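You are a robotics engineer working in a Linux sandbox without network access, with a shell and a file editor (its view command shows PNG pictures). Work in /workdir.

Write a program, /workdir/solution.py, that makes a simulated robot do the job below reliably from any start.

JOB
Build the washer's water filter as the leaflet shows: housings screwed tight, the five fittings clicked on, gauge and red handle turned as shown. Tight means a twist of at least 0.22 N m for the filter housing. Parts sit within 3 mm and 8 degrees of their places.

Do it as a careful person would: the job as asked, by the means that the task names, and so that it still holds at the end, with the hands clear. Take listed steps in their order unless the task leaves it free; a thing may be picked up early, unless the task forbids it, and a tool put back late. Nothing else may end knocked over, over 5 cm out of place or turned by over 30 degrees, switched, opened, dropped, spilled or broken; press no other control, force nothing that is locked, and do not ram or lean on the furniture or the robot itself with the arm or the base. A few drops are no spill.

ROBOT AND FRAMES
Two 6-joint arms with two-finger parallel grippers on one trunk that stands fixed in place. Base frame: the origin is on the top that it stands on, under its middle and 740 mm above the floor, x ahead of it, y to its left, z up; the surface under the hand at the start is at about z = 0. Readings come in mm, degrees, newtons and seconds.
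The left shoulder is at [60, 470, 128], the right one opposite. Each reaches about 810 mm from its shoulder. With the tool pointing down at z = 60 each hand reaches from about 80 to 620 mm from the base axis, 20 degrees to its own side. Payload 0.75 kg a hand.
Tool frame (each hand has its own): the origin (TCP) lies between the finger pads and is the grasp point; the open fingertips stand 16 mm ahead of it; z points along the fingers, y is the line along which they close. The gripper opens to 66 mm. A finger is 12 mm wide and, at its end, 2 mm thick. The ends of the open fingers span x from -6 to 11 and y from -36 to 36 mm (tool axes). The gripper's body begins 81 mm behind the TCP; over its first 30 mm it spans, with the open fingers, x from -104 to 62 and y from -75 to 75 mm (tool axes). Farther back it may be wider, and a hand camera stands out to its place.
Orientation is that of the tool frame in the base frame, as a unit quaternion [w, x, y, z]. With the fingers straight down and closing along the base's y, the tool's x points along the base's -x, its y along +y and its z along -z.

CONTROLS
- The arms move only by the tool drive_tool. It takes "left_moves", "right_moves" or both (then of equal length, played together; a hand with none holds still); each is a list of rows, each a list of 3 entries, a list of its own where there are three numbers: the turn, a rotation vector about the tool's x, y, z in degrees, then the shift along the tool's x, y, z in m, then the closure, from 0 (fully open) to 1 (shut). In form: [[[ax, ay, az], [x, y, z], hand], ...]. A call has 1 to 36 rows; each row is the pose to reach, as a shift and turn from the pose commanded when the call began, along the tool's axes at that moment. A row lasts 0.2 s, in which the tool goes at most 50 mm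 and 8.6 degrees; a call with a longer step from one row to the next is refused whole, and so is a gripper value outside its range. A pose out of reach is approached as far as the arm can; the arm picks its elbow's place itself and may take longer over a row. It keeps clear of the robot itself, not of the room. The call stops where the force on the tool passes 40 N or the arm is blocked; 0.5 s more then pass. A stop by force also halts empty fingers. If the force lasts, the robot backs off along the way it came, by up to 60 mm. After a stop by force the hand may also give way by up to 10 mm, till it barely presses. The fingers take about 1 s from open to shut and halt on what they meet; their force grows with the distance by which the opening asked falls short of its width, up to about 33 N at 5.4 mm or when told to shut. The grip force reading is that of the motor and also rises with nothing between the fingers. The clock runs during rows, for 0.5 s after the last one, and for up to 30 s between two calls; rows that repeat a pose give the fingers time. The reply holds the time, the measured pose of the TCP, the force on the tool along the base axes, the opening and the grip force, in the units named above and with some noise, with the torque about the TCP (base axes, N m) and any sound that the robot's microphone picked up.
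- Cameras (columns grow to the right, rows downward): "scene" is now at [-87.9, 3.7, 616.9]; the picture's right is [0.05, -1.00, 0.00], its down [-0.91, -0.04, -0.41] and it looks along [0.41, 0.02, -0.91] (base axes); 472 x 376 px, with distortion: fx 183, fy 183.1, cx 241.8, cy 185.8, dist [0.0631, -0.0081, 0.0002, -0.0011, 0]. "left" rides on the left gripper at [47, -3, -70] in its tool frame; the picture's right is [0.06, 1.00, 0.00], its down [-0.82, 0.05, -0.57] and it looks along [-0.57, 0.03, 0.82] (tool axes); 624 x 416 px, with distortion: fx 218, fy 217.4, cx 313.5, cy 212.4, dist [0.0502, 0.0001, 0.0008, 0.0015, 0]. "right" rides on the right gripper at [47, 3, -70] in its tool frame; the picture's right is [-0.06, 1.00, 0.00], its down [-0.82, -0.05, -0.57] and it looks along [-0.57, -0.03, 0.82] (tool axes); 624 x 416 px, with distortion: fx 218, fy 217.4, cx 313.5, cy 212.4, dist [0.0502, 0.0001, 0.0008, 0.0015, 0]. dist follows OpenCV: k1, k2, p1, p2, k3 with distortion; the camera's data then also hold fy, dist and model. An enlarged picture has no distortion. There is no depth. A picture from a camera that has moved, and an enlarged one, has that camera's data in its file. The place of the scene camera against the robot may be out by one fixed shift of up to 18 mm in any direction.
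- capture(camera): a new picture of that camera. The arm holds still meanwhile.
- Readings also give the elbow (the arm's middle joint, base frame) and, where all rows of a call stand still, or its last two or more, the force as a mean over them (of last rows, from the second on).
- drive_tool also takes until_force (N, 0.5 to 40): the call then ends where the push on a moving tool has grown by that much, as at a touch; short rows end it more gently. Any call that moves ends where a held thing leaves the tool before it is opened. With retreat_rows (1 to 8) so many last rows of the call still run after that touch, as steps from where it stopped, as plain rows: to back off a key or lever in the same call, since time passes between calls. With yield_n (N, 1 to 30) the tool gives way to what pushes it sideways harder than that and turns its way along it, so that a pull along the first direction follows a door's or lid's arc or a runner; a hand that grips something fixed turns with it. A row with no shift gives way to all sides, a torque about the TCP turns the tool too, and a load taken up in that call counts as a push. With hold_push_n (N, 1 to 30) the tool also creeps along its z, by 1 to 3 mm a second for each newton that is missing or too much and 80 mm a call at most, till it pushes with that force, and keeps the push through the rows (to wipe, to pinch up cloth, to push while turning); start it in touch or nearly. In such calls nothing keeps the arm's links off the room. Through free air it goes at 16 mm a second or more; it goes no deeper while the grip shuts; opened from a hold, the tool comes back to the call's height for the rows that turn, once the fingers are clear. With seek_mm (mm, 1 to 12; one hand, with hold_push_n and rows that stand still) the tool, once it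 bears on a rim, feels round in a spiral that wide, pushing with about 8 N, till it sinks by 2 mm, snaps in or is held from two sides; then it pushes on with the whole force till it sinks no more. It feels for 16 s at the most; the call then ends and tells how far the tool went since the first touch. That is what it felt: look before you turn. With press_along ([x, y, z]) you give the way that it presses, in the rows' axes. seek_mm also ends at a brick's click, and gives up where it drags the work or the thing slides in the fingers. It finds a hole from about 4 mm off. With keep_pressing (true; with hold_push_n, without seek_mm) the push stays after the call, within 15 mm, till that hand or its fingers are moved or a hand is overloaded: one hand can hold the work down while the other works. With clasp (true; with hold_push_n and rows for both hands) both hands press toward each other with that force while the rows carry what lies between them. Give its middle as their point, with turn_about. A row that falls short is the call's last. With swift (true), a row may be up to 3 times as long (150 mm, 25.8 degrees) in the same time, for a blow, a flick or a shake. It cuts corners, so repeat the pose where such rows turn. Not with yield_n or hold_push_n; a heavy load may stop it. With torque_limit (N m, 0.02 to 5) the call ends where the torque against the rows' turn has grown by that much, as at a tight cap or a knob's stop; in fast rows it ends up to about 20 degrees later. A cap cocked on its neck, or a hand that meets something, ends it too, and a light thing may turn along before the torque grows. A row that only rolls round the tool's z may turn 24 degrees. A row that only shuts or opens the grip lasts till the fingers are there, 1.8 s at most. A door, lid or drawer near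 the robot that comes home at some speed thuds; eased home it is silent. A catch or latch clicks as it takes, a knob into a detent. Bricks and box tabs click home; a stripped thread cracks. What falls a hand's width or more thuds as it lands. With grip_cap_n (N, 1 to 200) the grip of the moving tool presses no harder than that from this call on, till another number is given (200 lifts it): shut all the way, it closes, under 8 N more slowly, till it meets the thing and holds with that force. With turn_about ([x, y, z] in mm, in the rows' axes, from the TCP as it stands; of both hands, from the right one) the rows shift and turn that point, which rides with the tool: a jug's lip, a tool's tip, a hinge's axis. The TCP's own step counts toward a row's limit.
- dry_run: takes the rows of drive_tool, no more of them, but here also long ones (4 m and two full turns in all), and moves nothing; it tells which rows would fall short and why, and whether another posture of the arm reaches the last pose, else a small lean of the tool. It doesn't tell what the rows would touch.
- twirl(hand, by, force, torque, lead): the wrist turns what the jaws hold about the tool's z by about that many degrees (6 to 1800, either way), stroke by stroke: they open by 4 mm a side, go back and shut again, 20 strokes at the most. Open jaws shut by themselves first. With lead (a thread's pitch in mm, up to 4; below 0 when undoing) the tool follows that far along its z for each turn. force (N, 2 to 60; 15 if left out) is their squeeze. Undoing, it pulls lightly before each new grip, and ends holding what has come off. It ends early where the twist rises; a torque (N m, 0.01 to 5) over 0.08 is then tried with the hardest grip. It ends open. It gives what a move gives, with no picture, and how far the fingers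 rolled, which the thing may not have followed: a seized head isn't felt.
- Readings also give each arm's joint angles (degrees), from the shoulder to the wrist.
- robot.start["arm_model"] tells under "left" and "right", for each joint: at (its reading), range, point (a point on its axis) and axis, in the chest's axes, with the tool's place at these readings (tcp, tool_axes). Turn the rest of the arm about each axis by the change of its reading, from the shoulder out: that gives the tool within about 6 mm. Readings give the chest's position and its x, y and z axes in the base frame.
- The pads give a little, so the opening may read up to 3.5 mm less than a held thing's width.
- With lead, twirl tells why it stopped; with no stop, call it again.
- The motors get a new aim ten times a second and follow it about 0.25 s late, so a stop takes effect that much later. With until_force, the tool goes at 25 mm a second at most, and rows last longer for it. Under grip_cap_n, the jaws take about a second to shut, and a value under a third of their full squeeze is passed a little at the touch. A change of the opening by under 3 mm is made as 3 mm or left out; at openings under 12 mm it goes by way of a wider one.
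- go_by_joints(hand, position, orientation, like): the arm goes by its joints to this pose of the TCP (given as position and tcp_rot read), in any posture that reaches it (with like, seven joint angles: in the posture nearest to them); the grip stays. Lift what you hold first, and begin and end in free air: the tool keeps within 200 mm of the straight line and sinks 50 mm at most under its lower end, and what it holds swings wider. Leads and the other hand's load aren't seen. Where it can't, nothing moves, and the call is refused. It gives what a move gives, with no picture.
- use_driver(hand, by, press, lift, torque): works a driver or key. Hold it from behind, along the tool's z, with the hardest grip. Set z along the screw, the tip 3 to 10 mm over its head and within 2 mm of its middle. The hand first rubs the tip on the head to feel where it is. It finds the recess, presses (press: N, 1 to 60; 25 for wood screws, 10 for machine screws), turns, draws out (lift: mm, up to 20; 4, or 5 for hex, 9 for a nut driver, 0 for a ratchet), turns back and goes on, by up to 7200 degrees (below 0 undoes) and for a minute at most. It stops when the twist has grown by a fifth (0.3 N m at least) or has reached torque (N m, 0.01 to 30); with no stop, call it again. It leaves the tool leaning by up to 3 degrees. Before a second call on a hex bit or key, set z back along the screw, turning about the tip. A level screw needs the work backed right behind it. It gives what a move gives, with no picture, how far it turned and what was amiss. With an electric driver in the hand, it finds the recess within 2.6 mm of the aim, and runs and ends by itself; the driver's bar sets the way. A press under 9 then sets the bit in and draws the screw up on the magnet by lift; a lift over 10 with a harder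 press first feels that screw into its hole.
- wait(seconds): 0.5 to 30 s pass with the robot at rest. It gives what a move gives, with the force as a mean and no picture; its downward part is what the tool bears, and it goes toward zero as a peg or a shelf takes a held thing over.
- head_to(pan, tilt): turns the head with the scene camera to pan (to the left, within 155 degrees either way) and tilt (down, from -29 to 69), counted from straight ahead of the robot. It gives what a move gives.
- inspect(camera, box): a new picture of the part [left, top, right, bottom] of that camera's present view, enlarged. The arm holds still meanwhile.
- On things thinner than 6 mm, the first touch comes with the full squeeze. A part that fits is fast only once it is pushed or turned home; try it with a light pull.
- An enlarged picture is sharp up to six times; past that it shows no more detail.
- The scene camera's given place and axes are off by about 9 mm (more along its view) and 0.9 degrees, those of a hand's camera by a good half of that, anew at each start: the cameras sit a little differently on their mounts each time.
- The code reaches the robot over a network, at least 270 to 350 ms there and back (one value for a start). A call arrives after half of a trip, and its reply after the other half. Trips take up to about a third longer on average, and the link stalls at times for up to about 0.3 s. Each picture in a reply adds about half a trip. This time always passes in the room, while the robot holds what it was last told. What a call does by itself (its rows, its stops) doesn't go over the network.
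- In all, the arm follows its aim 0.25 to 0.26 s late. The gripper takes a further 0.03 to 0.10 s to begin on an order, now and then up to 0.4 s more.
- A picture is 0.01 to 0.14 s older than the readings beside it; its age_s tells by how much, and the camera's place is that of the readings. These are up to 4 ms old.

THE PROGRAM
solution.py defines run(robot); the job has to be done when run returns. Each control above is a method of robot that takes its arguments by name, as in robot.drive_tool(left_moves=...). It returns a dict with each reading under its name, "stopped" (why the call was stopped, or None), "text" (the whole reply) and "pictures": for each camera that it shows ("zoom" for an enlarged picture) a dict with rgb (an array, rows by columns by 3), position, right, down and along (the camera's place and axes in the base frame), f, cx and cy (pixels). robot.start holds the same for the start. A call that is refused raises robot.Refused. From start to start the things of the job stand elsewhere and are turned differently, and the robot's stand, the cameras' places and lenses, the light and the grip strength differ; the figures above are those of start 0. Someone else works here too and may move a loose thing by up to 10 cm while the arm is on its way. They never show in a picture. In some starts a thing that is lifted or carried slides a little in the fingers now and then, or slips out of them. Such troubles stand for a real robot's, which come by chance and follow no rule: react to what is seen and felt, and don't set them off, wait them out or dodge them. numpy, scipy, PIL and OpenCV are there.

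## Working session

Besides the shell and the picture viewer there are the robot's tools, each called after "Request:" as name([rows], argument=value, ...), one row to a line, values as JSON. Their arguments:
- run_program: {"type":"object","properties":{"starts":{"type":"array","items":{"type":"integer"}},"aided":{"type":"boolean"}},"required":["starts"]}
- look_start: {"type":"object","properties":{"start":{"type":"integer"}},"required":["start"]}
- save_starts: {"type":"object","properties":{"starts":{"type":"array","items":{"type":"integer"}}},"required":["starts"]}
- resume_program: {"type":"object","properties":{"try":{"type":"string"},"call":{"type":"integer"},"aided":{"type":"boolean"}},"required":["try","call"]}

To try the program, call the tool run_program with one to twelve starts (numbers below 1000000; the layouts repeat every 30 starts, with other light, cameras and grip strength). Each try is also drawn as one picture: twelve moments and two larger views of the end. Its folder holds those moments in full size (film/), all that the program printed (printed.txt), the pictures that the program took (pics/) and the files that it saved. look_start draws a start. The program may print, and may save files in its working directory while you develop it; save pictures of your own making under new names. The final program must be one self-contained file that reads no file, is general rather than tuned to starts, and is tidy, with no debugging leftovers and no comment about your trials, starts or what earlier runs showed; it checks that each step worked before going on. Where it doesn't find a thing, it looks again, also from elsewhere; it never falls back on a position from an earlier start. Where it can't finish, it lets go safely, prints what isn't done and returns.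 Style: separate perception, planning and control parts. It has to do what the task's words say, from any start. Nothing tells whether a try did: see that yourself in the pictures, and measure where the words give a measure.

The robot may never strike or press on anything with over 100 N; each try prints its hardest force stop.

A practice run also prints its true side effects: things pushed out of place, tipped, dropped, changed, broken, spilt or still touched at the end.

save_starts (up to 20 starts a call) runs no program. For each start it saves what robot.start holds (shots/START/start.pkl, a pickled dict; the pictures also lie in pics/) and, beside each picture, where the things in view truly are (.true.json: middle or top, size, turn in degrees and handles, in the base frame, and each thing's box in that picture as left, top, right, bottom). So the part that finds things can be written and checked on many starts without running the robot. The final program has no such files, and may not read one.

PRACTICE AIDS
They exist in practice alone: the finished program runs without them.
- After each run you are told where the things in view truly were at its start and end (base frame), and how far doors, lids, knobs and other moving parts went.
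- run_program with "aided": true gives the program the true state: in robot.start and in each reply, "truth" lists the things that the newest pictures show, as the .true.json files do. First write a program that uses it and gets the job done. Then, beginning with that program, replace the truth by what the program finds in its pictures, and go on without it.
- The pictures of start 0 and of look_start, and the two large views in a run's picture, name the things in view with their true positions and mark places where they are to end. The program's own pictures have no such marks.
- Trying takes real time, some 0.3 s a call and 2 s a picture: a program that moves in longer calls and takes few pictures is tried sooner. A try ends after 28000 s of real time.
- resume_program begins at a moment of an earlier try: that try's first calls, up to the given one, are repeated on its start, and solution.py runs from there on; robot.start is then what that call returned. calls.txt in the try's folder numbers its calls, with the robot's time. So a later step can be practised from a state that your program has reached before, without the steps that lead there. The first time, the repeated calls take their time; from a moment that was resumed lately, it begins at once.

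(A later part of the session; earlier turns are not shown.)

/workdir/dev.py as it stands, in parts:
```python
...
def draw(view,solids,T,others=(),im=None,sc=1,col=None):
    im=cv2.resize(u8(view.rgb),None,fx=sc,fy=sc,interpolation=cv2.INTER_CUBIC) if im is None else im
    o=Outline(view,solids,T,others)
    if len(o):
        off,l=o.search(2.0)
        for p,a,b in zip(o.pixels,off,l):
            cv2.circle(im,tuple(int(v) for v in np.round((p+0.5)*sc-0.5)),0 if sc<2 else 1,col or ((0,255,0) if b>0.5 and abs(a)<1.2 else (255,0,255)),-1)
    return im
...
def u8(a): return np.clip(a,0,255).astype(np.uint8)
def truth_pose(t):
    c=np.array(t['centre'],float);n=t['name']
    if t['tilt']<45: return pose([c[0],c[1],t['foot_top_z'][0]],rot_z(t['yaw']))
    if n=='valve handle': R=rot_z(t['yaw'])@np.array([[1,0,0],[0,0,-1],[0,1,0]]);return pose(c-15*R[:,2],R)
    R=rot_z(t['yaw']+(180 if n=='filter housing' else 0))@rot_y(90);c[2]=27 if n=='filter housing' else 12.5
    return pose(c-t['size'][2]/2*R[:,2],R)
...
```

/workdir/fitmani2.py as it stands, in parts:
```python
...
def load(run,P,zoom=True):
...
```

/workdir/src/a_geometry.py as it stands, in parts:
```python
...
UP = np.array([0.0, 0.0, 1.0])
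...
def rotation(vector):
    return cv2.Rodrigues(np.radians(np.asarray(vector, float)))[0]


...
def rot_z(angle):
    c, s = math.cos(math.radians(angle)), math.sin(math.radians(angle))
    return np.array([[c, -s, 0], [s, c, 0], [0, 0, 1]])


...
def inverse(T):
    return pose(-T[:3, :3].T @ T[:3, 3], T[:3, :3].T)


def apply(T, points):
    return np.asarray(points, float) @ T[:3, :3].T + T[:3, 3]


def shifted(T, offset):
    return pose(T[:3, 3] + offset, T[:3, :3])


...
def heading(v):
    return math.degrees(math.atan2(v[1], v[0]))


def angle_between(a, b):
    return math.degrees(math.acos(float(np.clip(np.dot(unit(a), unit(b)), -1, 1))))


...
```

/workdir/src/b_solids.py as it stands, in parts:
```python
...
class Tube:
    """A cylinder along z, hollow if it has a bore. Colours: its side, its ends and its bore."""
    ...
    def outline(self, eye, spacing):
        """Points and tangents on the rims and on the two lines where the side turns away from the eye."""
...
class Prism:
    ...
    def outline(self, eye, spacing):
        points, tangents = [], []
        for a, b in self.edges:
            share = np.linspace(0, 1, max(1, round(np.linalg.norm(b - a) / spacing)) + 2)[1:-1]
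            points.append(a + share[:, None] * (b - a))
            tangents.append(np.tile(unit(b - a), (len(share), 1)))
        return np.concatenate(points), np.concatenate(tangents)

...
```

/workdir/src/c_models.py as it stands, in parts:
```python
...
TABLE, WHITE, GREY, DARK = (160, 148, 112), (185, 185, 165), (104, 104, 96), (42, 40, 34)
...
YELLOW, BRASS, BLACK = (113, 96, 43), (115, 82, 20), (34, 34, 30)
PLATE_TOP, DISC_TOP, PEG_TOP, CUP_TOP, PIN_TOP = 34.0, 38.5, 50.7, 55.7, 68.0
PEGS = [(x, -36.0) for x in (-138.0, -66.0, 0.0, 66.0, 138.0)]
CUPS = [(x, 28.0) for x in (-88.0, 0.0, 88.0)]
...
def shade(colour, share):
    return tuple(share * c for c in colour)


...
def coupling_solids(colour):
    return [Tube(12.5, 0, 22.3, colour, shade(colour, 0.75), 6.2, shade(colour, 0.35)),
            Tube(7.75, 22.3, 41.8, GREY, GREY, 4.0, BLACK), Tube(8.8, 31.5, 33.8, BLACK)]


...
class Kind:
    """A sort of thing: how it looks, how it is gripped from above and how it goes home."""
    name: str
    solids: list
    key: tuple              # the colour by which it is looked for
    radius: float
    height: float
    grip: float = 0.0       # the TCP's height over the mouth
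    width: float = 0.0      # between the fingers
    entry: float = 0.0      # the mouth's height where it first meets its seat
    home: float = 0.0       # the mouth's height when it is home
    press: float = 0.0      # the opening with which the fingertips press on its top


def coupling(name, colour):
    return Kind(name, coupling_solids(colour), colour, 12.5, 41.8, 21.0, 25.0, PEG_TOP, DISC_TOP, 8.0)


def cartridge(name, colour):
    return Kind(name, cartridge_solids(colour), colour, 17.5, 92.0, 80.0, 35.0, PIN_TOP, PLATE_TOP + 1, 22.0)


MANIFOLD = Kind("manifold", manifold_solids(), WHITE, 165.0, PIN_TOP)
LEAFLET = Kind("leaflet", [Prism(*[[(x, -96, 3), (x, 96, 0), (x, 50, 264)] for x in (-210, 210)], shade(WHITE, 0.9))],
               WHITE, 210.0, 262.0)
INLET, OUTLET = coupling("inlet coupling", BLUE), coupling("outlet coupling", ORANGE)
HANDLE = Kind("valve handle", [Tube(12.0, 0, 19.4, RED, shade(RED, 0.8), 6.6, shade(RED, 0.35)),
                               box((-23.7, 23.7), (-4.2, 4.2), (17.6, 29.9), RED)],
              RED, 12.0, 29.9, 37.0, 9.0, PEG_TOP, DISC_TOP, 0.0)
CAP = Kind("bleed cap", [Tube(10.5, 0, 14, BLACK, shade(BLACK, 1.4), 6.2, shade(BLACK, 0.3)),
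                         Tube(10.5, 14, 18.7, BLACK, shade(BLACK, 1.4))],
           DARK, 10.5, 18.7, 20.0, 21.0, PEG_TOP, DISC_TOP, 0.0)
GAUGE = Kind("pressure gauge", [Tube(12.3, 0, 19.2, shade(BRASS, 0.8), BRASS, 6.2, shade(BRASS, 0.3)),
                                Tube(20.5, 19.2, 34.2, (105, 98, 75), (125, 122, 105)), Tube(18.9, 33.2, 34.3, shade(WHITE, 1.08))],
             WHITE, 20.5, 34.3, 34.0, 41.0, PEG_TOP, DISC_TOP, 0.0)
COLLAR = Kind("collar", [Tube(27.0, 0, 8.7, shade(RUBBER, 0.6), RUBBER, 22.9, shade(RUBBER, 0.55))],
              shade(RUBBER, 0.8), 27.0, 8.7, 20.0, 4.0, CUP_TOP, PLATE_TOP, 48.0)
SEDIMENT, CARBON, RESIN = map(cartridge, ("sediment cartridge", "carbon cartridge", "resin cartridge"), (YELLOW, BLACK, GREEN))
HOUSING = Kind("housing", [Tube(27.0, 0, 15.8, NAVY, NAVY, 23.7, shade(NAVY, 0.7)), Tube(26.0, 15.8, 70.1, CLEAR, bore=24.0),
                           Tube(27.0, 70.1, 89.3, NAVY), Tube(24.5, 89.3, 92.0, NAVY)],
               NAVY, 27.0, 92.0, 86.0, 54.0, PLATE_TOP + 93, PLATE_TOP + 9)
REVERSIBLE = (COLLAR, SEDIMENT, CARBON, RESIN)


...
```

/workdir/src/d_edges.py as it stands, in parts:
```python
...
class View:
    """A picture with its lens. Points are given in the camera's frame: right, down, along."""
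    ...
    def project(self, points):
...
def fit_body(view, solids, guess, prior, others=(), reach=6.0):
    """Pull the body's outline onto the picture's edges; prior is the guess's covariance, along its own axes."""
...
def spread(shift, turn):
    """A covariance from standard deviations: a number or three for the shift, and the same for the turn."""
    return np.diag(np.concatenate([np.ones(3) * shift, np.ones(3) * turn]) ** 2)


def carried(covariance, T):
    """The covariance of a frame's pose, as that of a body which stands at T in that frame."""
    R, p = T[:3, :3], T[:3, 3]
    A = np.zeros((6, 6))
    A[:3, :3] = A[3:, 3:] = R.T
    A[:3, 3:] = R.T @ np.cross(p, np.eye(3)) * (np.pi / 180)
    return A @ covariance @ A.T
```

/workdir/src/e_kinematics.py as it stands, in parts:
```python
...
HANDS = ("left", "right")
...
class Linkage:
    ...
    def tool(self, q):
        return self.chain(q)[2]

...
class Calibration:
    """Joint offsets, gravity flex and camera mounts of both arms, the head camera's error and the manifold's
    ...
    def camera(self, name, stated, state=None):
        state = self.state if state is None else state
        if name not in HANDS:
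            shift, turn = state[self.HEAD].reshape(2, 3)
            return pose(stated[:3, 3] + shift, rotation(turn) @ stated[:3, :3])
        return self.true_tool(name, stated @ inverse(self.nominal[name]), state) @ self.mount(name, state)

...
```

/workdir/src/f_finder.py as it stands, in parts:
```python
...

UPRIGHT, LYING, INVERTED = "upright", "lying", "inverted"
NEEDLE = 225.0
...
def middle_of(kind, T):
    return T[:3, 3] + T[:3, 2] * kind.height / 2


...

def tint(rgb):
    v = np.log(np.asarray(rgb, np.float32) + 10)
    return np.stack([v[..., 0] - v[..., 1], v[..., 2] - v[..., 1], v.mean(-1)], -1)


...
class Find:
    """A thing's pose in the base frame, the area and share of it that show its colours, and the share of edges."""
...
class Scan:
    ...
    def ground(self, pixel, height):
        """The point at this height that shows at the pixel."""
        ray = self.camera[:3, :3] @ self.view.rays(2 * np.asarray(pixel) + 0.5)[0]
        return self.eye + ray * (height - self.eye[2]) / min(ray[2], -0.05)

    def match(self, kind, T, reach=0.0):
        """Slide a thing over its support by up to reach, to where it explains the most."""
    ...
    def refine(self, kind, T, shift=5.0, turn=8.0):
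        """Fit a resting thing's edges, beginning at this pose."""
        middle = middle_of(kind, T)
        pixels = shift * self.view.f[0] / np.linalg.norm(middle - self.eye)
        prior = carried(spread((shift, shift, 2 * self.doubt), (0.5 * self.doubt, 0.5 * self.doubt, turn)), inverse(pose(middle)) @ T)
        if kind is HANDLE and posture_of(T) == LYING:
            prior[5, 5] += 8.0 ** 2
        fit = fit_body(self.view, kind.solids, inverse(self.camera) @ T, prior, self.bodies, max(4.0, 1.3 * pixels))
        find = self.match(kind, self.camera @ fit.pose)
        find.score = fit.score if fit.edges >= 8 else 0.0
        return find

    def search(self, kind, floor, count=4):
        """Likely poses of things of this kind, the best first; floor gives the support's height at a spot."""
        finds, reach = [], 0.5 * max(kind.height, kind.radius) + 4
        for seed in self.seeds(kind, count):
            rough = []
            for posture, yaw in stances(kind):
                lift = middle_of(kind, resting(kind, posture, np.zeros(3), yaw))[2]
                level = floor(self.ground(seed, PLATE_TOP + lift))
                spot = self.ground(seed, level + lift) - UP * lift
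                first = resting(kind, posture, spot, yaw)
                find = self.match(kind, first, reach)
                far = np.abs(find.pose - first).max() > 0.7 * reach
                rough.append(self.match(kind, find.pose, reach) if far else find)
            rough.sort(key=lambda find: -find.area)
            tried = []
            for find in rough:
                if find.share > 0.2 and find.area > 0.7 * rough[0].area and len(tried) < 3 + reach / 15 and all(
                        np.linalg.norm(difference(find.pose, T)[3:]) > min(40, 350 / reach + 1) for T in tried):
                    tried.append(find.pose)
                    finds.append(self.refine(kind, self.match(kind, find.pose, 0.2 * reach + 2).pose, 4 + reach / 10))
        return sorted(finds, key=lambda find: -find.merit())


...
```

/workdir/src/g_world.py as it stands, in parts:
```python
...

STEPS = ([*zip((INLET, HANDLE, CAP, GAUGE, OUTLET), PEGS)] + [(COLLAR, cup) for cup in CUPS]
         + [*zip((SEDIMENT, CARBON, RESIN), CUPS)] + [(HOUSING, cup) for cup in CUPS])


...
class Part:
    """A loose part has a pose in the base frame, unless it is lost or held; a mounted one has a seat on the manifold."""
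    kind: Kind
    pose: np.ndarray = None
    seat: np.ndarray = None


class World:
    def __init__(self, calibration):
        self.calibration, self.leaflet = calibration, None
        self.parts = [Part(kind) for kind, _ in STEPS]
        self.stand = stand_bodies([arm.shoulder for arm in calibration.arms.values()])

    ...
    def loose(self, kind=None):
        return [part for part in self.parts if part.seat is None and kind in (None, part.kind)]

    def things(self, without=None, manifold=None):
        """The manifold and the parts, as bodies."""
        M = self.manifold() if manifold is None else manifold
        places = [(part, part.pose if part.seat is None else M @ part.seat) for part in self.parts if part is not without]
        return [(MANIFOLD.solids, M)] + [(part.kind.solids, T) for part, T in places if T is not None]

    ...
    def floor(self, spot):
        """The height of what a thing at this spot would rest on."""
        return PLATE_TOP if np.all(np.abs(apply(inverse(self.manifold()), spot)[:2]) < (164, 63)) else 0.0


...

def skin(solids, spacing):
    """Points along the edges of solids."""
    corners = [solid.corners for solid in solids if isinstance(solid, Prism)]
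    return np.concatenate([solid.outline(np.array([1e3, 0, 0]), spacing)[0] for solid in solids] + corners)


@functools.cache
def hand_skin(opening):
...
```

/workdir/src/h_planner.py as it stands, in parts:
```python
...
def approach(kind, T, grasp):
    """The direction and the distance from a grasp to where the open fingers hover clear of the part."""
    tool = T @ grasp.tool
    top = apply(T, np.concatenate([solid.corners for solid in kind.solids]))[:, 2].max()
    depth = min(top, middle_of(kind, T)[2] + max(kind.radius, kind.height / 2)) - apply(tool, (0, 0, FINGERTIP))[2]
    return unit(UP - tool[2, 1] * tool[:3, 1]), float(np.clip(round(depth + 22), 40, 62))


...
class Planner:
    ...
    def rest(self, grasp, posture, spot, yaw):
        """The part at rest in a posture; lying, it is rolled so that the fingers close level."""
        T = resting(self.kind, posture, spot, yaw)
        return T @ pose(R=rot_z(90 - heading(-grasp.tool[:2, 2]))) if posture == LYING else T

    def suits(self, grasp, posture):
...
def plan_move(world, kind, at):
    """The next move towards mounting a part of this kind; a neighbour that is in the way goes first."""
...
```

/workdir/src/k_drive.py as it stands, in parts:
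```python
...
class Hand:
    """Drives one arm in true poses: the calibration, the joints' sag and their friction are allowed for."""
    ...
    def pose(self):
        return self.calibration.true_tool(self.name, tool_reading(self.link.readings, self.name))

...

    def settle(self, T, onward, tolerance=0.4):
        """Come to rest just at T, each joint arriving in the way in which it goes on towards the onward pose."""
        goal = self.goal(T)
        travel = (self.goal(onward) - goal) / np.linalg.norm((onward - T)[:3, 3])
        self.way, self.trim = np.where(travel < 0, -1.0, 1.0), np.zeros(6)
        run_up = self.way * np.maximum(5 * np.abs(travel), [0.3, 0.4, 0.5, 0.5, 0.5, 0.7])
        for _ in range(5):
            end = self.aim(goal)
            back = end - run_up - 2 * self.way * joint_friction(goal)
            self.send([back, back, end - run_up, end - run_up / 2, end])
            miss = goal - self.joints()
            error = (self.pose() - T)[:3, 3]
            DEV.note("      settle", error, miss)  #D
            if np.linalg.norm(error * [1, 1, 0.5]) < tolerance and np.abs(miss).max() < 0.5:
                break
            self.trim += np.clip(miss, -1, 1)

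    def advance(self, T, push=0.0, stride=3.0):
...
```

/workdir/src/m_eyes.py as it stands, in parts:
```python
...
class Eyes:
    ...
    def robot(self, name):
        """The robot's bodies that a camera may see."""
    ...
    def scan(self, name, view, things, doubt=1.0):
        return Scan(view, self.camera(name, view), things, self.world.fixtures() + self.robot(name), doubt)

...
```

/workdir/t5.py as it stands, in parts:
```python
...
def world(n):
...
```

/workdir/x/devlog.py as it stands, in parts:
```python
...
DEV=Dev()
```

```bash
cd /workdir; grep settle runs/017_start0/log.txt | head -50; python3 - <<'E'
import pickle,collections
c,s=pickle.load(open('runs/017_start0/log.pkl','rb'))
print(collections.Counter(x[0] for x in c))
E
sed -n '170,180p' runs/017_start0/calls.txt | cut -c1-200; ls runs/017_start0/pics | wc -l; du -sh runs/017_start0; df -h /workdir | tail -1
```

```text
  52       settle [-0.89 -0.67  0.9 ] [-0.09  0.4  -0.53  0.18  0.35 -0.34]
  53       settle [1.01 0.29 0.3 ] [ 0.08 -0.13  0.3  -0.02 -0.19  0.13]
  54       settle [-0.38  1.51 -0.7 ] [-0.14 -0.28  0.34  0.01 -0.14 -0.24]
  55       settle [-0.81 -1.29 -0.32] [ 0.09  0.32 -0.6  -0.21  0.45  0.48]
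  56       settle [ 1.2  -0.21  0.29] [ 0.15 -0.03  0.12 -0.06 -0.02 -0.03]
  65       settle [ 1.04 -0.08 -0.09] [ 0.12  0.15 -0.31 -0.06  0.31  0.44]
  66       settle [-0.45 -0.26  1.62] [-0.07  0.18 -0.01  0.1  -0.15 -0.35]
  82       settle [-0.08  1.97 -0.3 ] [-0.13  0.17 -0.36  0.02 -0.02 -0.31]
  83       settle [ 0.65 -0.03  0.92] [ 0.17  0.24 -0.04 -0.11  0.11  0.21]
  92       settle [-2.57 -0.43  0.62] [-0.19  0.13 -0.29 -0.15 -0.16  0.13]
  93       settle [ 1.75  1.   -0.56] [ 0.24 -0.02  0.06  0.12  0.2  -0.03]
  94       settle [-0.35  0.27  0.54] [-0.1   0.13  0.03  0.24 -0.09  0.06]
 123       settle [-0.23  0.59 -0.72] [-0.02 -0.16  0.04  0.12 -0.16  0.04]
 131       settle [-0.52  1.97 -0.73] [ 0.    0.05 -0.23  0.13 -0.19 -0.04]
 132       settle [-0.15 -1.54  0.39] [-0.16 -0.07  0.17  0.07  0.09 -0.17]
 133       settle [-0.11  1.48 -1.32] [ 0.18  0.14 -0.48 -0.18  0.4   0.3 ]
 134       settle [ 1.57 -0.62  1.28] [ 0.07 -0.1   0.42  0.22 -0.34 -0.01]
 135       settle [-0.93  0.08 -0.72] [ 0.02  0.08 -0.27 -0.3   0.31  0.19]
 137       settle [-1.58  1.46 -0.59] [-0.05  0.23 -0.44 -0.16  0.13 -0.06]
 138       settle [ 0.92 -1.13 -0.7 ] [ 0.09 -0.3   0.26 -0.08  0.05  0.46]
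 139       settle [0.42 0.26 1.52] [ 0.03  0.18  0.09  0.09 -0.22 -0.2 ]
 140       settle [-0.09  0.84  0.73] [-0.14  0.22 -0.14  0.38 -0.05 -0.16]
 141       settle [-0.48 -1.23 -2.01] [ 0.01 -0.41  0.12 -0.34  0.16 -0.07]
 143       settle [-0.93  1.47 -2.11] [ 0.01 -0.04 -0.4  -0.07  0.21 -0.05]
 144       settle [ 1.57 -0.82  1.42] [ 0.18  0.05  0.24 -0.02 -0.01  0.66]
 145       settle [-1.17  0.03  0.03] [-0.4   0.18 -0.24  0.49  0.2  -0.83]
 146       settle [ 0.69  1.39 -1.03] [ 0.24 -0.22  0.08 -0.09 -0.35  0.34]
 147       settle [-1.02  0.29  1.01] [ 0.09  0.27 -0.15 -0.45 -0.01 -0.04]
 170       settle [-0.68 -0.78  0.47] [ 0.18  0.25 -0.27 -0.3   0.11  0.4 ]
 171       settle [ 0.44 -0.19 -0.52] [ 0.01 -0.08  0.01  0.11  0.1   0.11]
 196       settle [-0.33  0.14  0.52] [-0.18  0.05  0.1   0.23 -0.24 -0.53]
 197       settle [-0.36  0.06 -0.19] [ 0.15  0.01 -0.11 -0.32  0.05  0.7 ]
 198       settle [-0.54  0.46  0.31] [-0.25  0.23 -0.15  0.11  0.16 -0.63]
 199       settle [ 0.45 -0.15 -0.89] [-0.04 -0.21  0.02  0.15  0.19 -0.05]
 208       settle [ 0.52 -0.07 -0.92] [ 0.13 -0.08 -0.12 -0.02  0.26  0.08]
 222       settle [ 1.   -0.42  0.2 ] [ 0.15 -0.03  0.09 -0.07 -0.01  0.06]
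 223       settle [-1.41 -2.29 -0.88] [ 0.05  0.28 -0.62  0.06  0.1   0.28]
 224       settle [1.62 2.17 0.89] [ 0.01 -0.32  0.69 -0.14 -0.17 -0.22]
 225       settle [-0.28  1.39 -0.5 ] [-0.12 -0.14  0.13 -0.07  0.06  0.15]
 226       settle [-0.19 -0.11 -0.99] [-0.07 -0.04 -0.13  0.16  0.14 -0.24]
 234       settle [-0.17 -1.37 -0.22] [ 0.06  0.22 -0.42  0.03  0.15 -0.07]
 235       settle [ 0.25  1.41 -0.03] [-0.04 -0.48  0.82 -0.09 -0.59 -0.05]
 236       settle [-0.77 -0.66 -0.03] [-0.02  0.3  -0.52 -0.01  0.33 -0.04]
 237       settle [0.44 1.11 0.57] [-0.03 -0.15  0.37 -0.01 -0.11  0.05]
 238       settle [-1.36  0.03 -1.44] [-0.04  0.08 -0.42 -0.23  0.31  0.24]
 275       settle [ 0.2  -1.53  1.42] [ 0.19  0.4  -0.4  -0.05  0.28  0.16]
 276       settle [-0.99 -0.83  0.62] [ 0.09  0.17 -0.17 -0.18 -0.18  0.27]
 277       settle [-0.78  1.28 -1.09] [-0.17  0.01 -0.25 -0.05  0.41 -0.04]
 278       settle [-0.18 -0.33  0.74] [-0.1  -0.06  0.25  0.33 -0.49 -0.56]
 279       settle [-0.58  1.17  0.12] [-0.09 -0.11  0.22 -0.18 -0.28  0.09]
Counter({'drive_tool': 1160, 'capture': 267, 'inspect': 136, 'go_by_joints': 9, 'head_to': 1})
170 309.8 s drive_tool
171 311.7 s drive_tool
172 313.1 s drive_tool
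173 315.0 s drive_tool
174 316.9 s drive_tool
175 317.2 s capture
176 321.3 s drive_tool
177 322.5 s drive_tool
178 323.9 s drive_tool
179 326.0 s drive_tool
180 327.1 s go_by_joints
812
124M	runs/017_start0
/dev/vda        252G  2.4G   79G   3% /
```

```bash
cd /workdir; ls runs/017_start0/pics | sed -n '1,6p;200,206p'; cat runs/017_start0/pics/$(ls runs/017_start0/pics | grep json | sed -n 100p); echo; cat dev.py; cat sheet.py mont.py | head -40; grep -E "turned" runs/017_start0/log.txt | awk '$1>1520' | cut -c1-120 | tail -14; grep -E "^ *(3[3-8][0-9]) " runs/017_start0/log.txt | head
```

```text
000_left.json
000_left.png
000_right.json
000_right.png
000_scene.json
000_scene.png
1361_zoom.png
1362_zoom.json
1362_zoom.png
1363_zoom.json
1363_zoom.png
1364_zoom.json
1364_zoom.png
{"position": [-79.5, 0.1, 623.5], "right": [0.0003, -1.0, 0.0], "down": [-0.8741, -0.0002, -0.4857], "along": [0.4857, 0.0001, -0.8741], "f": 524.8, "cx": 75.2, "cy": 40.4, "age_s": 0.042}
import functools, itertools, math, pickle, glob, json, time, sys
from dataclasses import dataclass, field, replace
import numpy as np, cv2
from scipy.spatial import ConvexHull
from scipy.spatial.transform import Rotation
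from scipy.spatial.distance import cdist
from scipy.optimize import least_squares
from sheet import sheet
np.set_printoptions(suppress=True,precision=2,linewidth=200)
PIXEL_ORIGIN=0.5
exec(open("/workdir/x/devlog.py").read())
for f in sorted(glob.glob('/workdir/src/[a-y]_*.py')): exec(compile(open(f).read(),f,'exec'))
def draw(view,solids,T,others=(),im=None,sc=1,col=None):
    im=cv2.resize(u8(view.rgb),None,fx=sc,fy=sc,interpolation=cv2.INTER_CUBIC) if im is None else im
    o=Outline(view,solids,T,others)
    if len(o):
        off,l=o.search(2.0)
        for p,a,b in zip(o.pixels,off,l):
            cv2.circle(im,tuple(int(v) for v in np.round((p+0.5)*sc-0.5)),0 if sc<2 else 1,col or ((0,255,0) if b>0.5 and abs(a)<1.2 else (255,0,255)),-1)
    return im
def tread(r,h):
    q=r[h+'_tcp_rot'];return pose(r[h+'_position'],Rotation.from_quat([q[1],q[2],q[3],q[0]]).as_matrix())
KIND={'filter manifold':MANIFOLD,'sealing collar':COLLAR,'filter housing':HOUSING,'valve handle':HANDLE,'bleed cap':CAP,'pressure gauge':GAUGE,'inlet coupling':INLET,'outlet coupling':OUTLET,
 'sediment cartridge':SEDIMENT,'carbon cartridge':CARBON,'resin cartridge':RESIN,'filter leaflet':LEAFLET}
def u8(a): return np.clip(a,0,255).astype(np.uint8)
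def truth_pose(t):
    c=np.array(t['centre'],float);n=t['name']
    if t['tilt']<45: return pose([c[0],c[1],t['foot_top_z'][0]],rot_z(t['yaw']))
    if n=='valve handle': R=rot_z(t['yaw'])@np.array([[1,0,0],[0,0,-1],[0,1,0]]);return pose(c-15*R[:,2],R)
    R=rot_z(t['yaw']+(180 if n=='filter housing' else 0))@rot_y(90);c[2]=27 if n=='filter housing' else 12.5
    return pose(c-t['size'][2]/2*R[:,2],R)
S16=[1,2,3,4,5,8,10,11,12,16,18,19]
def load16(n): return pickle.load(open(f'/workdir/runs/016_start{n}/data.pkl','rb'))
import pickle,cv2,numpy as np
def sheet(ims,out,cols,sc=1,labels=None):
    ims=[cv2.resize(np.ascontiguousarray(i),None,fx=sc,fy=sc,interpolation=cv2.INTER_AREA if sc<=1 else cv2.INTER_CUBIC) for i in ims]
    h=max(i.shape[0] for i in ims);w=max(i.shape[1] for i in ims)
    M=np.zeros((h*((len(ims)+cols-1)//cols),w*cols,3),np.uint8)
    for k,i in enumerate(ims):
        i=i[...,::-1].copy()
        if labels: cv2.putText(i,str(labels[k]),(3,14),0,0.5,(255,0,255))
        M[k//cols*h:k//cols*h+i.shape[0],k%cols*w:k%cols*w+i.shape[1]]=i
    cv2.imwrite(out,M)
import sys
from PIL import Image, ImageDraw
def mont(files,out,cols=2,scale=1.0,label=True):
    ims=[Image.open(f).convert('RGB') for f in files]
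    ims=[i.resize((int(i.width*scale),int(i.height*scale)),Image.LANCZOS) for i in ims]
    w=max(i.width for i in ims);h=max(i.height for i in ims)
    rows=(len(ims)+cols-1)//cols
    M=Image.new('RGB',(w*cols,h*rows))
    for k,i in enumerate(ims):
        if label: ImageDraw.Draw(i).text((2,2),'/'.join(files[k].split('/')[-3:]).replace('/pics',''),fill=(255,0,255))
        M.paste(i,((k%cols)*w,(k//cols)*h))
    M.save(out)
if __name__=='__main__':
    mont(sys.argv[4:],sys.argv[1],int(sys.argv[2]),float(sys.argv[3]))
1554     turned 990.0 lag 0.1 off [ 0.89 -0.73 -2.2 ] F [1.9, 3.0, 16.1] Tz 0.09 w 52.8 33.2
1555     turned 998.0 lag 0.2 off [ 0.89 -0.93 -2.24] F [0.3, 1.5, 17.1] Tz 0.06 w 52.8 33.0
1556     turned 1006.0 lag 0.4 off [ 0.79 -1.03 -2.19] F [-0.5, 2.2, 16.9] Tz 0.1 w 52.8 33.4
1557     turned 1014.0 lag 0.4 off [ 0.79 -1.13 -2.23] F [0.7, 2.4, 17.6] Tz 0.08 w 52.8 33.0
1558     turned 1022.0 lag 0.5 off [ 0.69 -1.23 -2.28] F [-1.0, 1.3, 14.9] Tz 0.12 w 52.8 32.5
1559     turned 1030.0 lag -0.1 off [ 0.19 -1.53 -2.31] F [-0.5, -0.3, 14.1] Tz 0.02 w 52.8 32.8
1560     turned 1038.0 lag 0.3 off [ 0.09 -1.63 -2.36] F [-3.4, -4.0, 10.5] Tz 0.08 w 52.5 32.4
1561     turned 1046.0 lag -0.0 off [-0.11 -1.73 -2.4 ] F [2.6, 5.9, 20.2] Tz 0.06 w 52.5 33.2
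1562     turned 1054.0 lag 0.3 off [-0.21 -1.73 -2.44] F [-4.0, -3.6, 10.9] Tz 0.1 w 52.5 32.5
1563     turned 1062.0 lag -0.1 off [-0.11 -1.63 -2.59] F [-1.8, -2.9, 12.6] Tz 0.08 w 52.5 32.7
1564     turned 1070.0 lag -0.2 off [-0.21 -1.63 -2.64] F [0.6, 2.9, 15.4] Tz 0.07 w 52.5 32.5
1565     turned 1078.0 lag 0.5 off [-0.41 -1.63 -2.68] F [-1.6, 1.7, 12.4] Tz 0.09 w 52.5 32.8
1566     turned 1086.0 lag 0.5 off [-0.61 -1.53 -2.67] F [-0.3, -1.7, 12.9] Tz 0.16 w 52.5 32.7
1567     turned 1094.0 lag 3.1 off [-0.61 -1.62 -2.36] F [0.3, 0.3, 13.6] Tz 0.89 w 52.8 32.8
 389 TROUBLE neither hand can take the pressure gauge
```

```bash
cd /workdir; cat > rp.py <<'E'
# replay helper: R=Run('017_start0'); R.view(n) -> (name, View, calibration, readings)
from dev import *
import os,re
from PIL import Image
START=pickle.load(open('/workdir/shots/0/start.pkl','rb'))
class Run:
    def __init__(s,name):
        s.d='/workdir/runs/'+name;s.calls,s.snaps=pickle.load(open(s.d+'/log.pkl','rb'))
        fs=sorted((int(f.split('_')[0]),f) for f in os.listdir(s.d+'/pics') if f.endswith('.png') and not f.startswith('000'))
        ns=[i+1 for i,c in enumerate(s.calls) if c[3] is not None]
        s.files=dict(zip(ns,[f for _,f in fs[-len(ns):]]));s.first=s.snaps[min(s.snaps)]
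    def snap(s,n): return s.snaps[max([k for k in s.snaps if k<=n] or [min(s.snaps)])]
    def cal(s,n):
        C=Calibration(START);C.nominal=s.first['nominal'];C.state=s.calls[n-1][3].copy();C.covariance=s.snap(n)['cov'].copy();return C
    def readings(s,n): return next(s.calls[i][2] for i in range(n-1,-1,-1) if 'left_position' in s.calls[i][2])
    def view(s,n):
        f=s.d+'/pics/'+s.files[n];p=json.load(open(f[:-3]+'json'));p['rgb']=np.array(Image.open(f).convert('RGB'))
        name=s.calls[n-1][1]['camera'];return name,View(p,s.first['balance'][name])
    def eyes(s,n):
        C=s.cal(n);W=World(C);S=s.snap(n);W.leaflet=S['leaflet']
        for p,(a,b,*_) in zip(W.parts,S['parts']): p.pose,p.seat=a,b
        class L: readings=s.readings(n)
        L.robot=type('R',(),dict(start=START))
        E=Eyes(L,W,{h:Hand(L,C,h) for h in HANDS});E.balance=s.first['balance']
        E.view=lambda name,box=None: s.view(n)[1]
        return E
    def truth(s,n): return {t['name']:t for t in s.calls[n-1][2].get('truth',[])}
    def sheet(s,ns,out,cols=3,sc=0.7):
        ns=[n for n in ns if n in s.files];sheet([u8(s.view(n)[1].rgb) for n in ns],out,cols,sc,ns)
DEV.note=lambda *a: print(*a)
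E
python3 - <<'E'
from rp import *
R=Run('017_start0')
print([(n,f) for n,f in R.files.items() if 330<n<390])
R.sheet(range(330,390),'v/a.png',4,0.5)
E
```

```text
[(332, '370_left.png'), (334, '372_left.png'), (337, '376_left.png'), (339, '378_left.png'), (341, '380_left.png'), (344, '383_left.png'), (346, '385_left.png'), (348, '387_left.png'), (351, '391_left.png'), (353, '393_left.png'), (355, '395_left.png'), (358, '398_left.png'), (363, '404_right.png'), (365, '406_right.png'), (368, '409_right.png'), (370, '411_right.png'), (372, '413_right.png'), (375, '416_right.png'), (377, '419_right.png'), (379, '421_right.png'), (382, '424_right.png'), (384, '426_right.png'), (386, '428_right.png'), (389, '431_right.png')]
```

View /workdir/v/a.png

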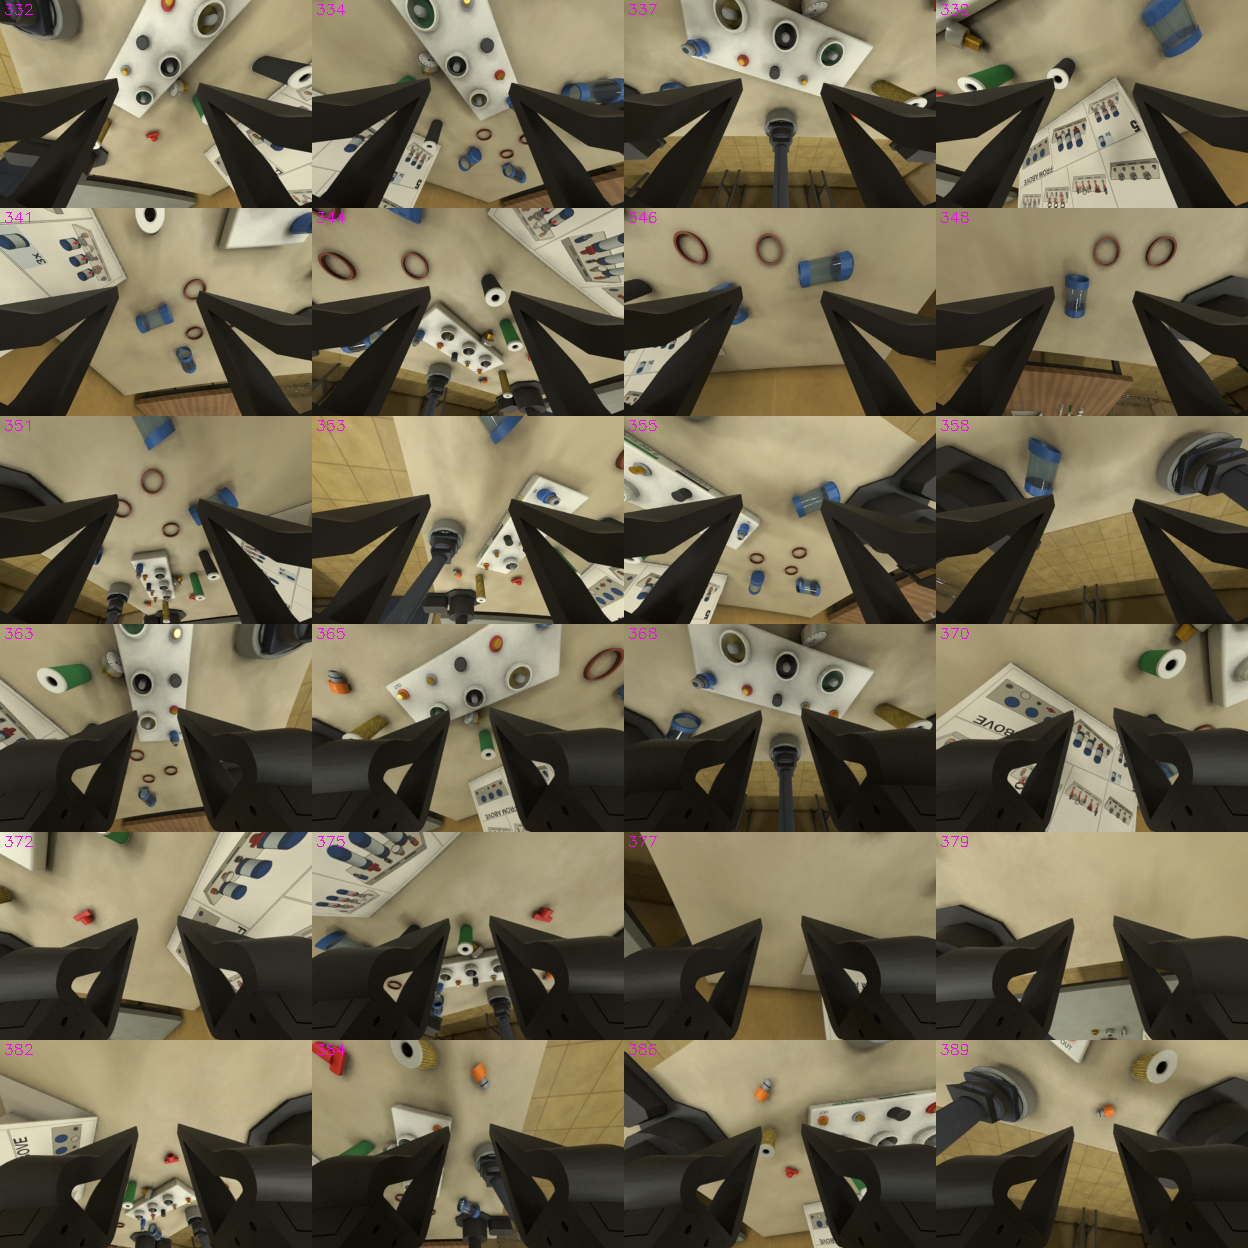

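```bash
cd /workdir; python3 - <<'E'
from rp import *
R=Run('017_start0')
ims=[]
def crop(n,kind,T=None,sc=4):
    name,v=R.view(n);E=R.eyes(n);cam=E.camera(name,v)
    if T is None:
        t=R.truth(n)[kind.name];T=truth_pose(t)
        sc_=E.scan(name,v,[E.world.things()[0]]);f=sc_.refine(kind,sc_.match(kind,T,12).pose,3);print(n,f.score,f.share);T=f.pose
    else: T=E.hands[name].pose()@T
    Tc=inverse(cam)@T
    oth=[(s,inverse(cam)@U) for s,U in E.robot(name)]
    p=v.project(apply(Tc,UP*kind.height/2));x,y=int(max(p[0]-50,0))*sc,int(max(p[1]-50,0))*sc
    a=cv2.resize(u8(v.rgb*1.3),None,fx=sc,fy=sc,interpolation=cv2.INTER_CUBIC)
    b=draw(v,kind.solids,Tc,oth,im=a.copy(),sc=sc)
    ims.extend([b[y:y+100*sc,x:x+100*sc]])
crop(596,OUTLET);crop(51,INLET);crop(122,INLET);crop(195,OUTLET);crop(102,INLET);crop(169,GAUGE)
sheet(ims,'v/a.png',3)
E
```

```text
596 0.6532820029659661 0.3627242365460193
51 0.4904627712762834 0.592463993783972
122 0.6572763728124019 0.6226649112831483
195 0.6174933113348415 0.602490995341123
102 0.46806426297996684 0.32006881262510567
169 0.5612337058224018 0.7204925590127649
```

View /workdir/v/a.png

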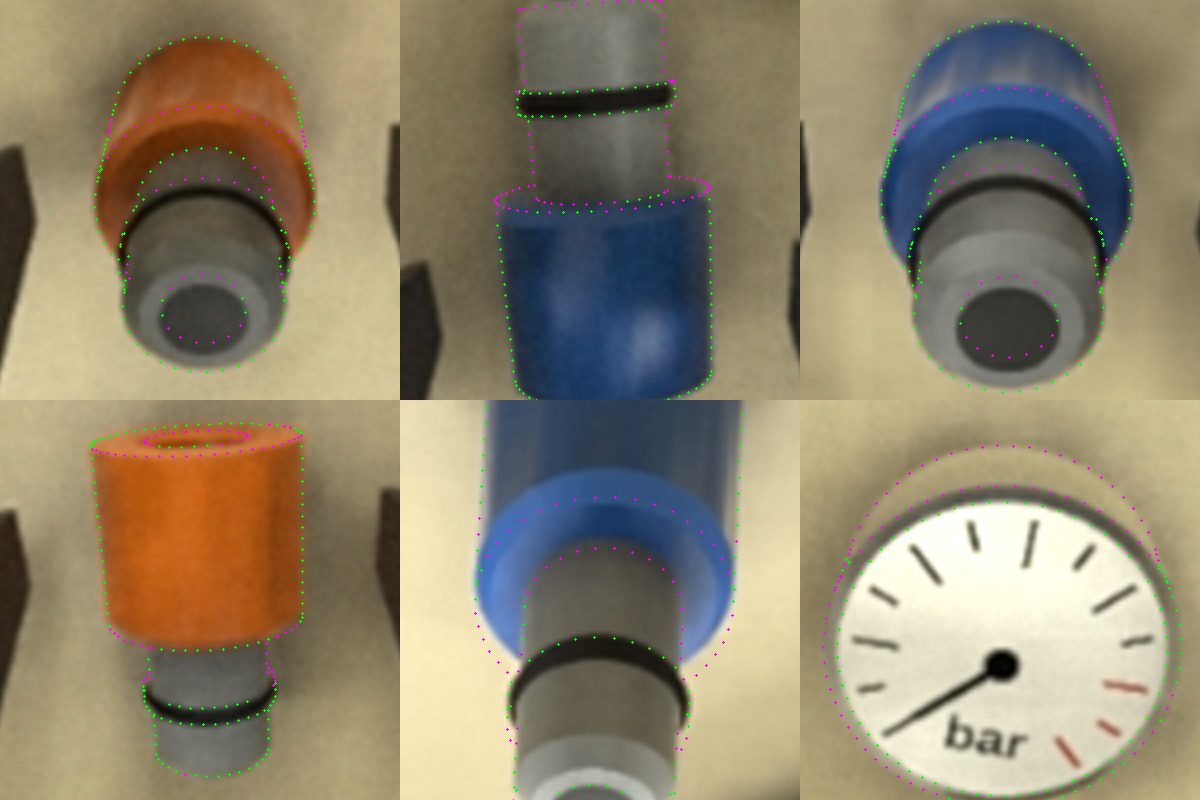

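```bash
cd /workdir; cat > t6.py <<'E'
from rp import *
R=Run('017_start0')
cases=[]
for n,kind in [(596,OUTLET),(51,INLET),(122,INLET),(195,OUTLET),(102,INLET),(81,INLET),(570,OUTLET),(591,OUTLET),(622,OUTLET),(73,INLET)]:
    name,v=R.view(n);E=R.eyes(n);cam=E.camera(name,v)
    T=truth_pose(R.truth(n)[kind.name])
    s=E.scan(name,v,[E.world.things()[0]])
    fs=[s.refine(kind,s.match(kind,U,12).pose,3) for U in (T,T@pose(UP*42,rotation([0,180,0])))]
    f=max(fs,key=Find.merit)
    cases.append((v,kind,inverse(cam)@f.pose,[(a,inverse(cam)@U) for a,U in E.robot(name)]))
def model(c,p):
    zs,r2,z2,rn,zn,rt,zt,rb,ro,zo0,zo1=p
    return [Tube(12.5,0,zs,c,c,6.2,shade(c,0.35)),Tube(r2,zs,z2,c,c),Tube(rn,z2,zn,GREY),Tube(rt,zn,zt,GREY,GREY,rb,BLACK),Tube(ro,zo0,zo1,BLACK)]
def sc(p):
    return [fit_body(v,model(k.key,p),T,spread(1,1),o,4).score for v,k,T,o in cases]
p=np.array([20,10.5,22.3,7.75,39,6,42,4.2,8.5,31.5,33.5]);best=np.mean(sc(p));print(best)
for st in (0.8,0.4,0.2):
    for i in range(len(p)):
        for d in (st,-st):
            while True:
                q=p.copy();q[i]+=d;b=np.mean(sc(q))
                if b>best+0.002: p,best=q,b
                else: break
    print(p,best)
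print(np.array(sc(p)))
E
time python3 t6.py
```

```text
0.5907519119520263
[20.   10.5  22.3   7.75 39.8   6.   42.    4.2   8.5  31.5  33.5 ] 0.6003605404832917
[20.4  10.5  22.3   7.75 39.8   6.   42.    4.2   8.5  31.5  33.5 ] 0.6092866801272909
[20.4  10.5  22.3   7.95 39.8   6.   42.    4.2   8.5  31.5  33.5 ] 0.6163305996570703
[0.72 0.55 0.79 0.76 0.78 0.41 0.11 0.9  0.72 0.42]
real	0m13.843s
user	0m14.502s
sys	0m0.195s
```

```bash
cd /workdir; python3 - <<'E'
import re
def sub(f,a,b):
    s=open('src/'+f).read(); assert s.count(a)==1,(f,a,s.count(a)); open('src/'+f,'w').write(s.replace(a,b))
sub('c_models.py','''    return [Tube(12.5, 0, 22.3, colour, shade(colour, 0.75), 6.2, shade(colour, 0.35)),
            Tube(7.75, 22.3, 41.8, GREY, GREY, 4.0, BLACK), Tube(8.8, 31.5, 33.8, BLACK)]''',
'''    return [Tube(12.5, 0, 20.4, colour, colour, 6.2, shade(colour, 0.35)), Tube(10.5, 20.4, 22.3, colour),
            Tube(7.85, 22.3, 39.6, GREY), Tube(6.0, 39.6, 41.8, GREY, GREY, 4.2, BLACK), Tube(8.6, 31.5, 33.6, BLACK)]''')
sub('c_models.py','''REVERSIBLE = (COLLAR, SEDIMENT, CARBON, RESIN)
''','''FITTINGS, CARTRIDGES = (INLET, HANDLE, CAP, GAUGE, OUTLET), (SEDIMENT, CARBON, RESIN)
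''')
# skin moves to the solids
sub('g_world.py','''def skin(solids, spacing):
    """Points along the edges of solids."""
    corners = [solid.corners for solid in solids if isinstance(solid, Prism)]
    return np.concatenate([solid.outline(np.array([1e3, 0, 0]), spacing)[0] for solid in solids] + corners)


''','')
open('src/b_solids.py','a').write('''

def skin(solids, spacing):
    """Points along the edges of solids."""
    corners = [solid.corners for solid in solids if isinstance(solid, Prism)]
    return np.concatenate([solid.outline(np.array([1e3, 0, 0]), spacing)[0] for solid in solids] + corners)
''')
sub('c_models.py','''    press: float = 0.0      # the opening with which the fingertips press on its top
''','''    press: float = 0.0      # the opening with which the fingertips press on its top

    @functools.cached_property
    def skin(self):
        return skin(self.solids, 7)

    def middle(self, T):
        return T[:3, 3] + T[:3, 2] * self.height / 2

    def lowest(self, T):
        return apply(T, self.skin)[:, 2].min()
''')
s=open('src/f_finder.py').read()
a=s.index('UPRIGHT, LYING'); b=s.index('def tint(')
s=s[:a]+'''UPRIGHT, LYING, INVERTED = 0, 90, 180       # a posture is the angle between a part's axis and the vertical
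NEEDLE = 225.0


def posture_of(T):
    return UPRIGHT if T[2, 2] > 0.7 else INVERTED if T[2, 2] < -0.7 else LYING


def askew(T):
    return abs(angle_between(T[:3, 2], UP) - posture_of(T)) > 4


def resting(kind, tilt, spot, yaw, spin=0.0):
    """The pose of a thing that rests so tilted with its middle over the spot."""
    R = rot_z(yaw) @ rotation([tilt, 0, 0]) @ rot_z(spin)
    T = pose(spot - R[:, 2] * kind.height / 2, R)
    return shifted(T, UP * (spot[2] - kind.lowest(T)))


def stances(kind, leaning=False):
    """The tilts, headings and spins in which a thing rests on a level top, or else leans on something."""
    if kind is MANIFOLD:
        return [(UPRIGHT, yaw, 0) for yaw in range(0, 360, 6)]
    if kind is LEAFLET:
        return [(UPRIGHT, yaw, 0) for yaw in range(-120, -59, 3)]
    reversible = kind is COLLAR or kind in CARTRIDGES
    if leaning:
        spins = range(0, 180, 45) if kind is HANDLE else [0]
        return list(itertools.product(range(18, 90 if reversible else 180, 18), range(0, 360, 30), spins))
    ends = [UPRIGHT] if reversible else [UPRIGHT, INVERTED]
    sides = [LYING] + {GAUGE: [67], HANDLE: [127]}.get(kind, [])
    return ([(end, yaw, 0) for end in ends for yaw in (range(0, 180, 20) if kind is HANDLE else [0])]
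            + [(side, yaw, 0) for side in sides for yaw in range(0, 180 * len(ends), 15)])


'''+s[b:]
open('src/f_finder.py','w').write(s)
sub('f_finder.py','''        prior = carried(spread((shift, shift, 2 * self.doubt), (0.5 * self.doubt, 0.5 * self.doubt, turn)), inverse(pose(middle)) @ T)
''','''        rise, tilt = (5.0, 6.0) if askew(T) else (2.0 * self.doubt, 0.5 * self.doubt)
        prior = carried(spread((shift, shift, rise), (tilt, tilt, turn)), inverse(pose(middle)) @ T)
''')
sub('f_finder.py','def search(self, kind, floor, count=4):','def search(self, kind, floor, count=3, leaning=False):')
sub('f_finder.py','''            for posture, yaw in stances(kind):
                lift = middle_of(kind, resting(kind, posture, np.zeros(3), yaw))[2]
                level = floor(self.ground(seed, PLATE_TOP + lift))
                spot = self.ground(seed, level + lift) - UP * lift
                first = resting(kind, posture, spot, yaw)
''','''            for tilt, yaw, spin in stances(kind, leaning):
                first = resting(kind, tilt, np.zeros(3), yaw, spin)
                lift = kind.middle(first)[2]
                level = floor(self.ground(seed, PLATE_TOP + lift))
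                first = shifted(first, self.ground(seed, level + lift) - UP * lift)
''')
import glob
for f in glob.glob('src/*.py')+['x/devlog.py','t4.py','t5.py']:
    s=open(f).read(); s=re.sub(r'middle_of\(([\w.]+), ?',r'\1.middle(',s); open(f,'w').write(s)
sub('g_world.py','''STEPS = ([*zip((INLET, HANDLE, CAP, GAUGE, OUTLET), PEGS)] + [(COLLAR, cup) for cup in CUPS]
         + [*zip((SEDIMENT, CARBON, RESIN), CUPS)] + [(HOUSING, cup) for cup in CUPS])
''','''STAGES = [list(zip(FITTINGS, PEGS)), [(COLLAR, cup) for cup in CUPS], list(zip(CARTRIDGES, CUPS)),
          [(HOUSING, cup) for cup in CUPS]]
STEPS = [step for stage in STAGES for step in stage]
''')
sub('g_world.py','''    pose: np.ndarray = None
    seat: np.ndarray = None
''','''    pose: np.ndarray = None
    seat: np.ndarray = None
    lost_at: np.ndarray = None      # where it was last known to be
    hand: str = None                # the hand that mounted it,
    hover: np.ndarray = None        # and that hand's pose over the seat, in the manifold's frame
    snapped: bool = False
    turned: float = 0.0
    done: bool = False
''')
sub('g_world.py','''    def things(self''','''    def mounted(self, kind, at):
        return next((part for part in self.parts if part.kind is kind and part.seat is not None
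                     and tuple(part.seat[:2, 3]) == at), None)

    def things(self''')
sub('h_planner.py','''        tool = T @ grasp.tool
        return np.inf if''','''        tool = shifted(T, UP * max(0.0, -self.kind.lowest(T))) @ grasp.tool
        return np.inf if''')
sub('h_planner.py','''        T = resting(self.kind, posture, spot, yaw)
        return T @ pose(R=rot_z(90 - heading(-grasp.tool[:2, 2]))) if posture == LYING else T
''','''        return resting(self.kind, posture, spot, yaw, 90 - heading(-grasp.tool[:2, 2]) if posture == LYING else 0.0)
''')
sub('k_drive.py','def settle(self, T, onward, tolerance=0.4):','def settle(self, T, onward, tolerance=0.7):')
sub('k_drive.py','for _ in range(5):','for _ in range(5):')
sub('k_drive.py','''            if np.linalg.norm(error * [1, 1, 0.5]) < tolerance and np.abs(miss).max() < 0.5:
                break
            self.trim += np.clip(miss, -1, 1)
''','''            if np.linalg.norm(error * [1, 1, 0.3]) < tolerance and np.abs(miss).max() < 1.0:
                break
            self.trim += 0.5 * np.clip(miss, -1.5, 1.5)
''')
E
grep -n "middle_of\|REVERSIBLE" src/*.py x/devlog.py; cat t5.py | head -40
python3 - <<'E'
from rp import *
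R=Run('017_start0')
E=R.eyes(161+0) if 161 in R.files else R.eyes(162)
for kind,at in STEPS[1:5]:
    t=time.time();m=plan_move(E.world,kind,at);print(kind.name,m.part.kind.name,m.hand,m.grasp.lean,m.cost,m.posture,time.time()-t)
p=E.world.loose(HANDLE)[0];print(p.pose,HANDLE.lowest(p.pose))
E
```

```text
from dev import *
def world(n):
    st=pickle.load(open(f'shots/{n}/start.pkl','rb'));C=Calibration(st);W=World(C);th={}
    for f in glob.glob(f'shots/{n}/pics/*.true.json'):
        for t in json.load(open(f))['things']: th[(t['name'],tuple(t['centre']))]=t
    for t in th.values():
        k=KIND[t['name']];T=truth_pose(t)
        if k is MANIFOLD: C.place_manifold(T)
        elif k is LEAFLET: W.leaflet=T
        else: next(p for p in W.parts if p.kind is k and p.pose is None).pose=T
    return W
if __name__=='__main__':
  for n in map(int,sys.argv[1:]):
    W=world(n);out=[];t0=time.time()
    for k,at in STEPS:
        L=[p for p in W.loose(k) if p.pose is not None]
        if not L: out.append(k.name[:4]+':unseen');continue
        s=k.name[:4]+':'
        for i in range(7):
            try: m=plan_move(W,k,at)
            except Trouble: s+='FAIL';L[0].pose=None;break
            part=m.part;P=Planner(W,part,at if m.aside is None else None)
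            s+='%s%s%d/%d '%('' if m.aside is None else 'aside-'+part.kind.name[:4]+'-',m.hand[0],m.grasp.lean,m.cost)
            R=P.rooms[m.hand];A=R.arm;aw,d=approach(part.kind,part.pose,m.grasp);q0=A.joints(shifted(part.pose@m.grasp.tool,aw*d))
            if m.posture is None: seat=P.seating(m.hand,m.grasp)[1];q1=A.joints(shifted(W.manifold()@seat@m.grasp.tool,UP*(k.entry-k.home+12)))
            else: new=P.put_down(m.hand,m.grasp,m.posture,m.aside)[1];aw,d=approach(part.kind,new,m.grasp);q1=A.joints(shifted(new@m.grasp.tool,aw*d))
            try:
                Room(A,W.things()+W.fixtures()).route(A.joints(pose([230,np.sign(A.shoulder[1])*520,300],tool_axes(15))),q0,m.grasp.opening())
                R.route(q0,q1,m.grasp.width,apply(inverse(m.grasp.tool),skin(part.kind.solids,12)))
            except Trouble: s+='NOROUTE '
            if m.posture is None: part.seat=seat;part.pose=None;break
            part.pose=new
        out.append(s)
    print(n,round(time.time()-t0),'s',' '.join(out),flush=True)
valve handle valve handle right -102 6.811428743717643 90 1.5775141716003418
bleed cap bleed cap right 0 4.4259327385926355 None 0.14073681831359863
pressure gauge pressure gauge right 0 3.2837659969777624 None 0.10423922538757324
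outlet coupling outlet coupling right -42 9.531110866831046 0 0.22579383850097656
[[  -0.71   -0.03   -0.7   312.07]
 [  -0.7    -0.03    0.71 -262.68]
 [  -0.05    1.      0.     10.25]
 [   0.      0.      0.      1.  ]] -1.7338835433082718
```

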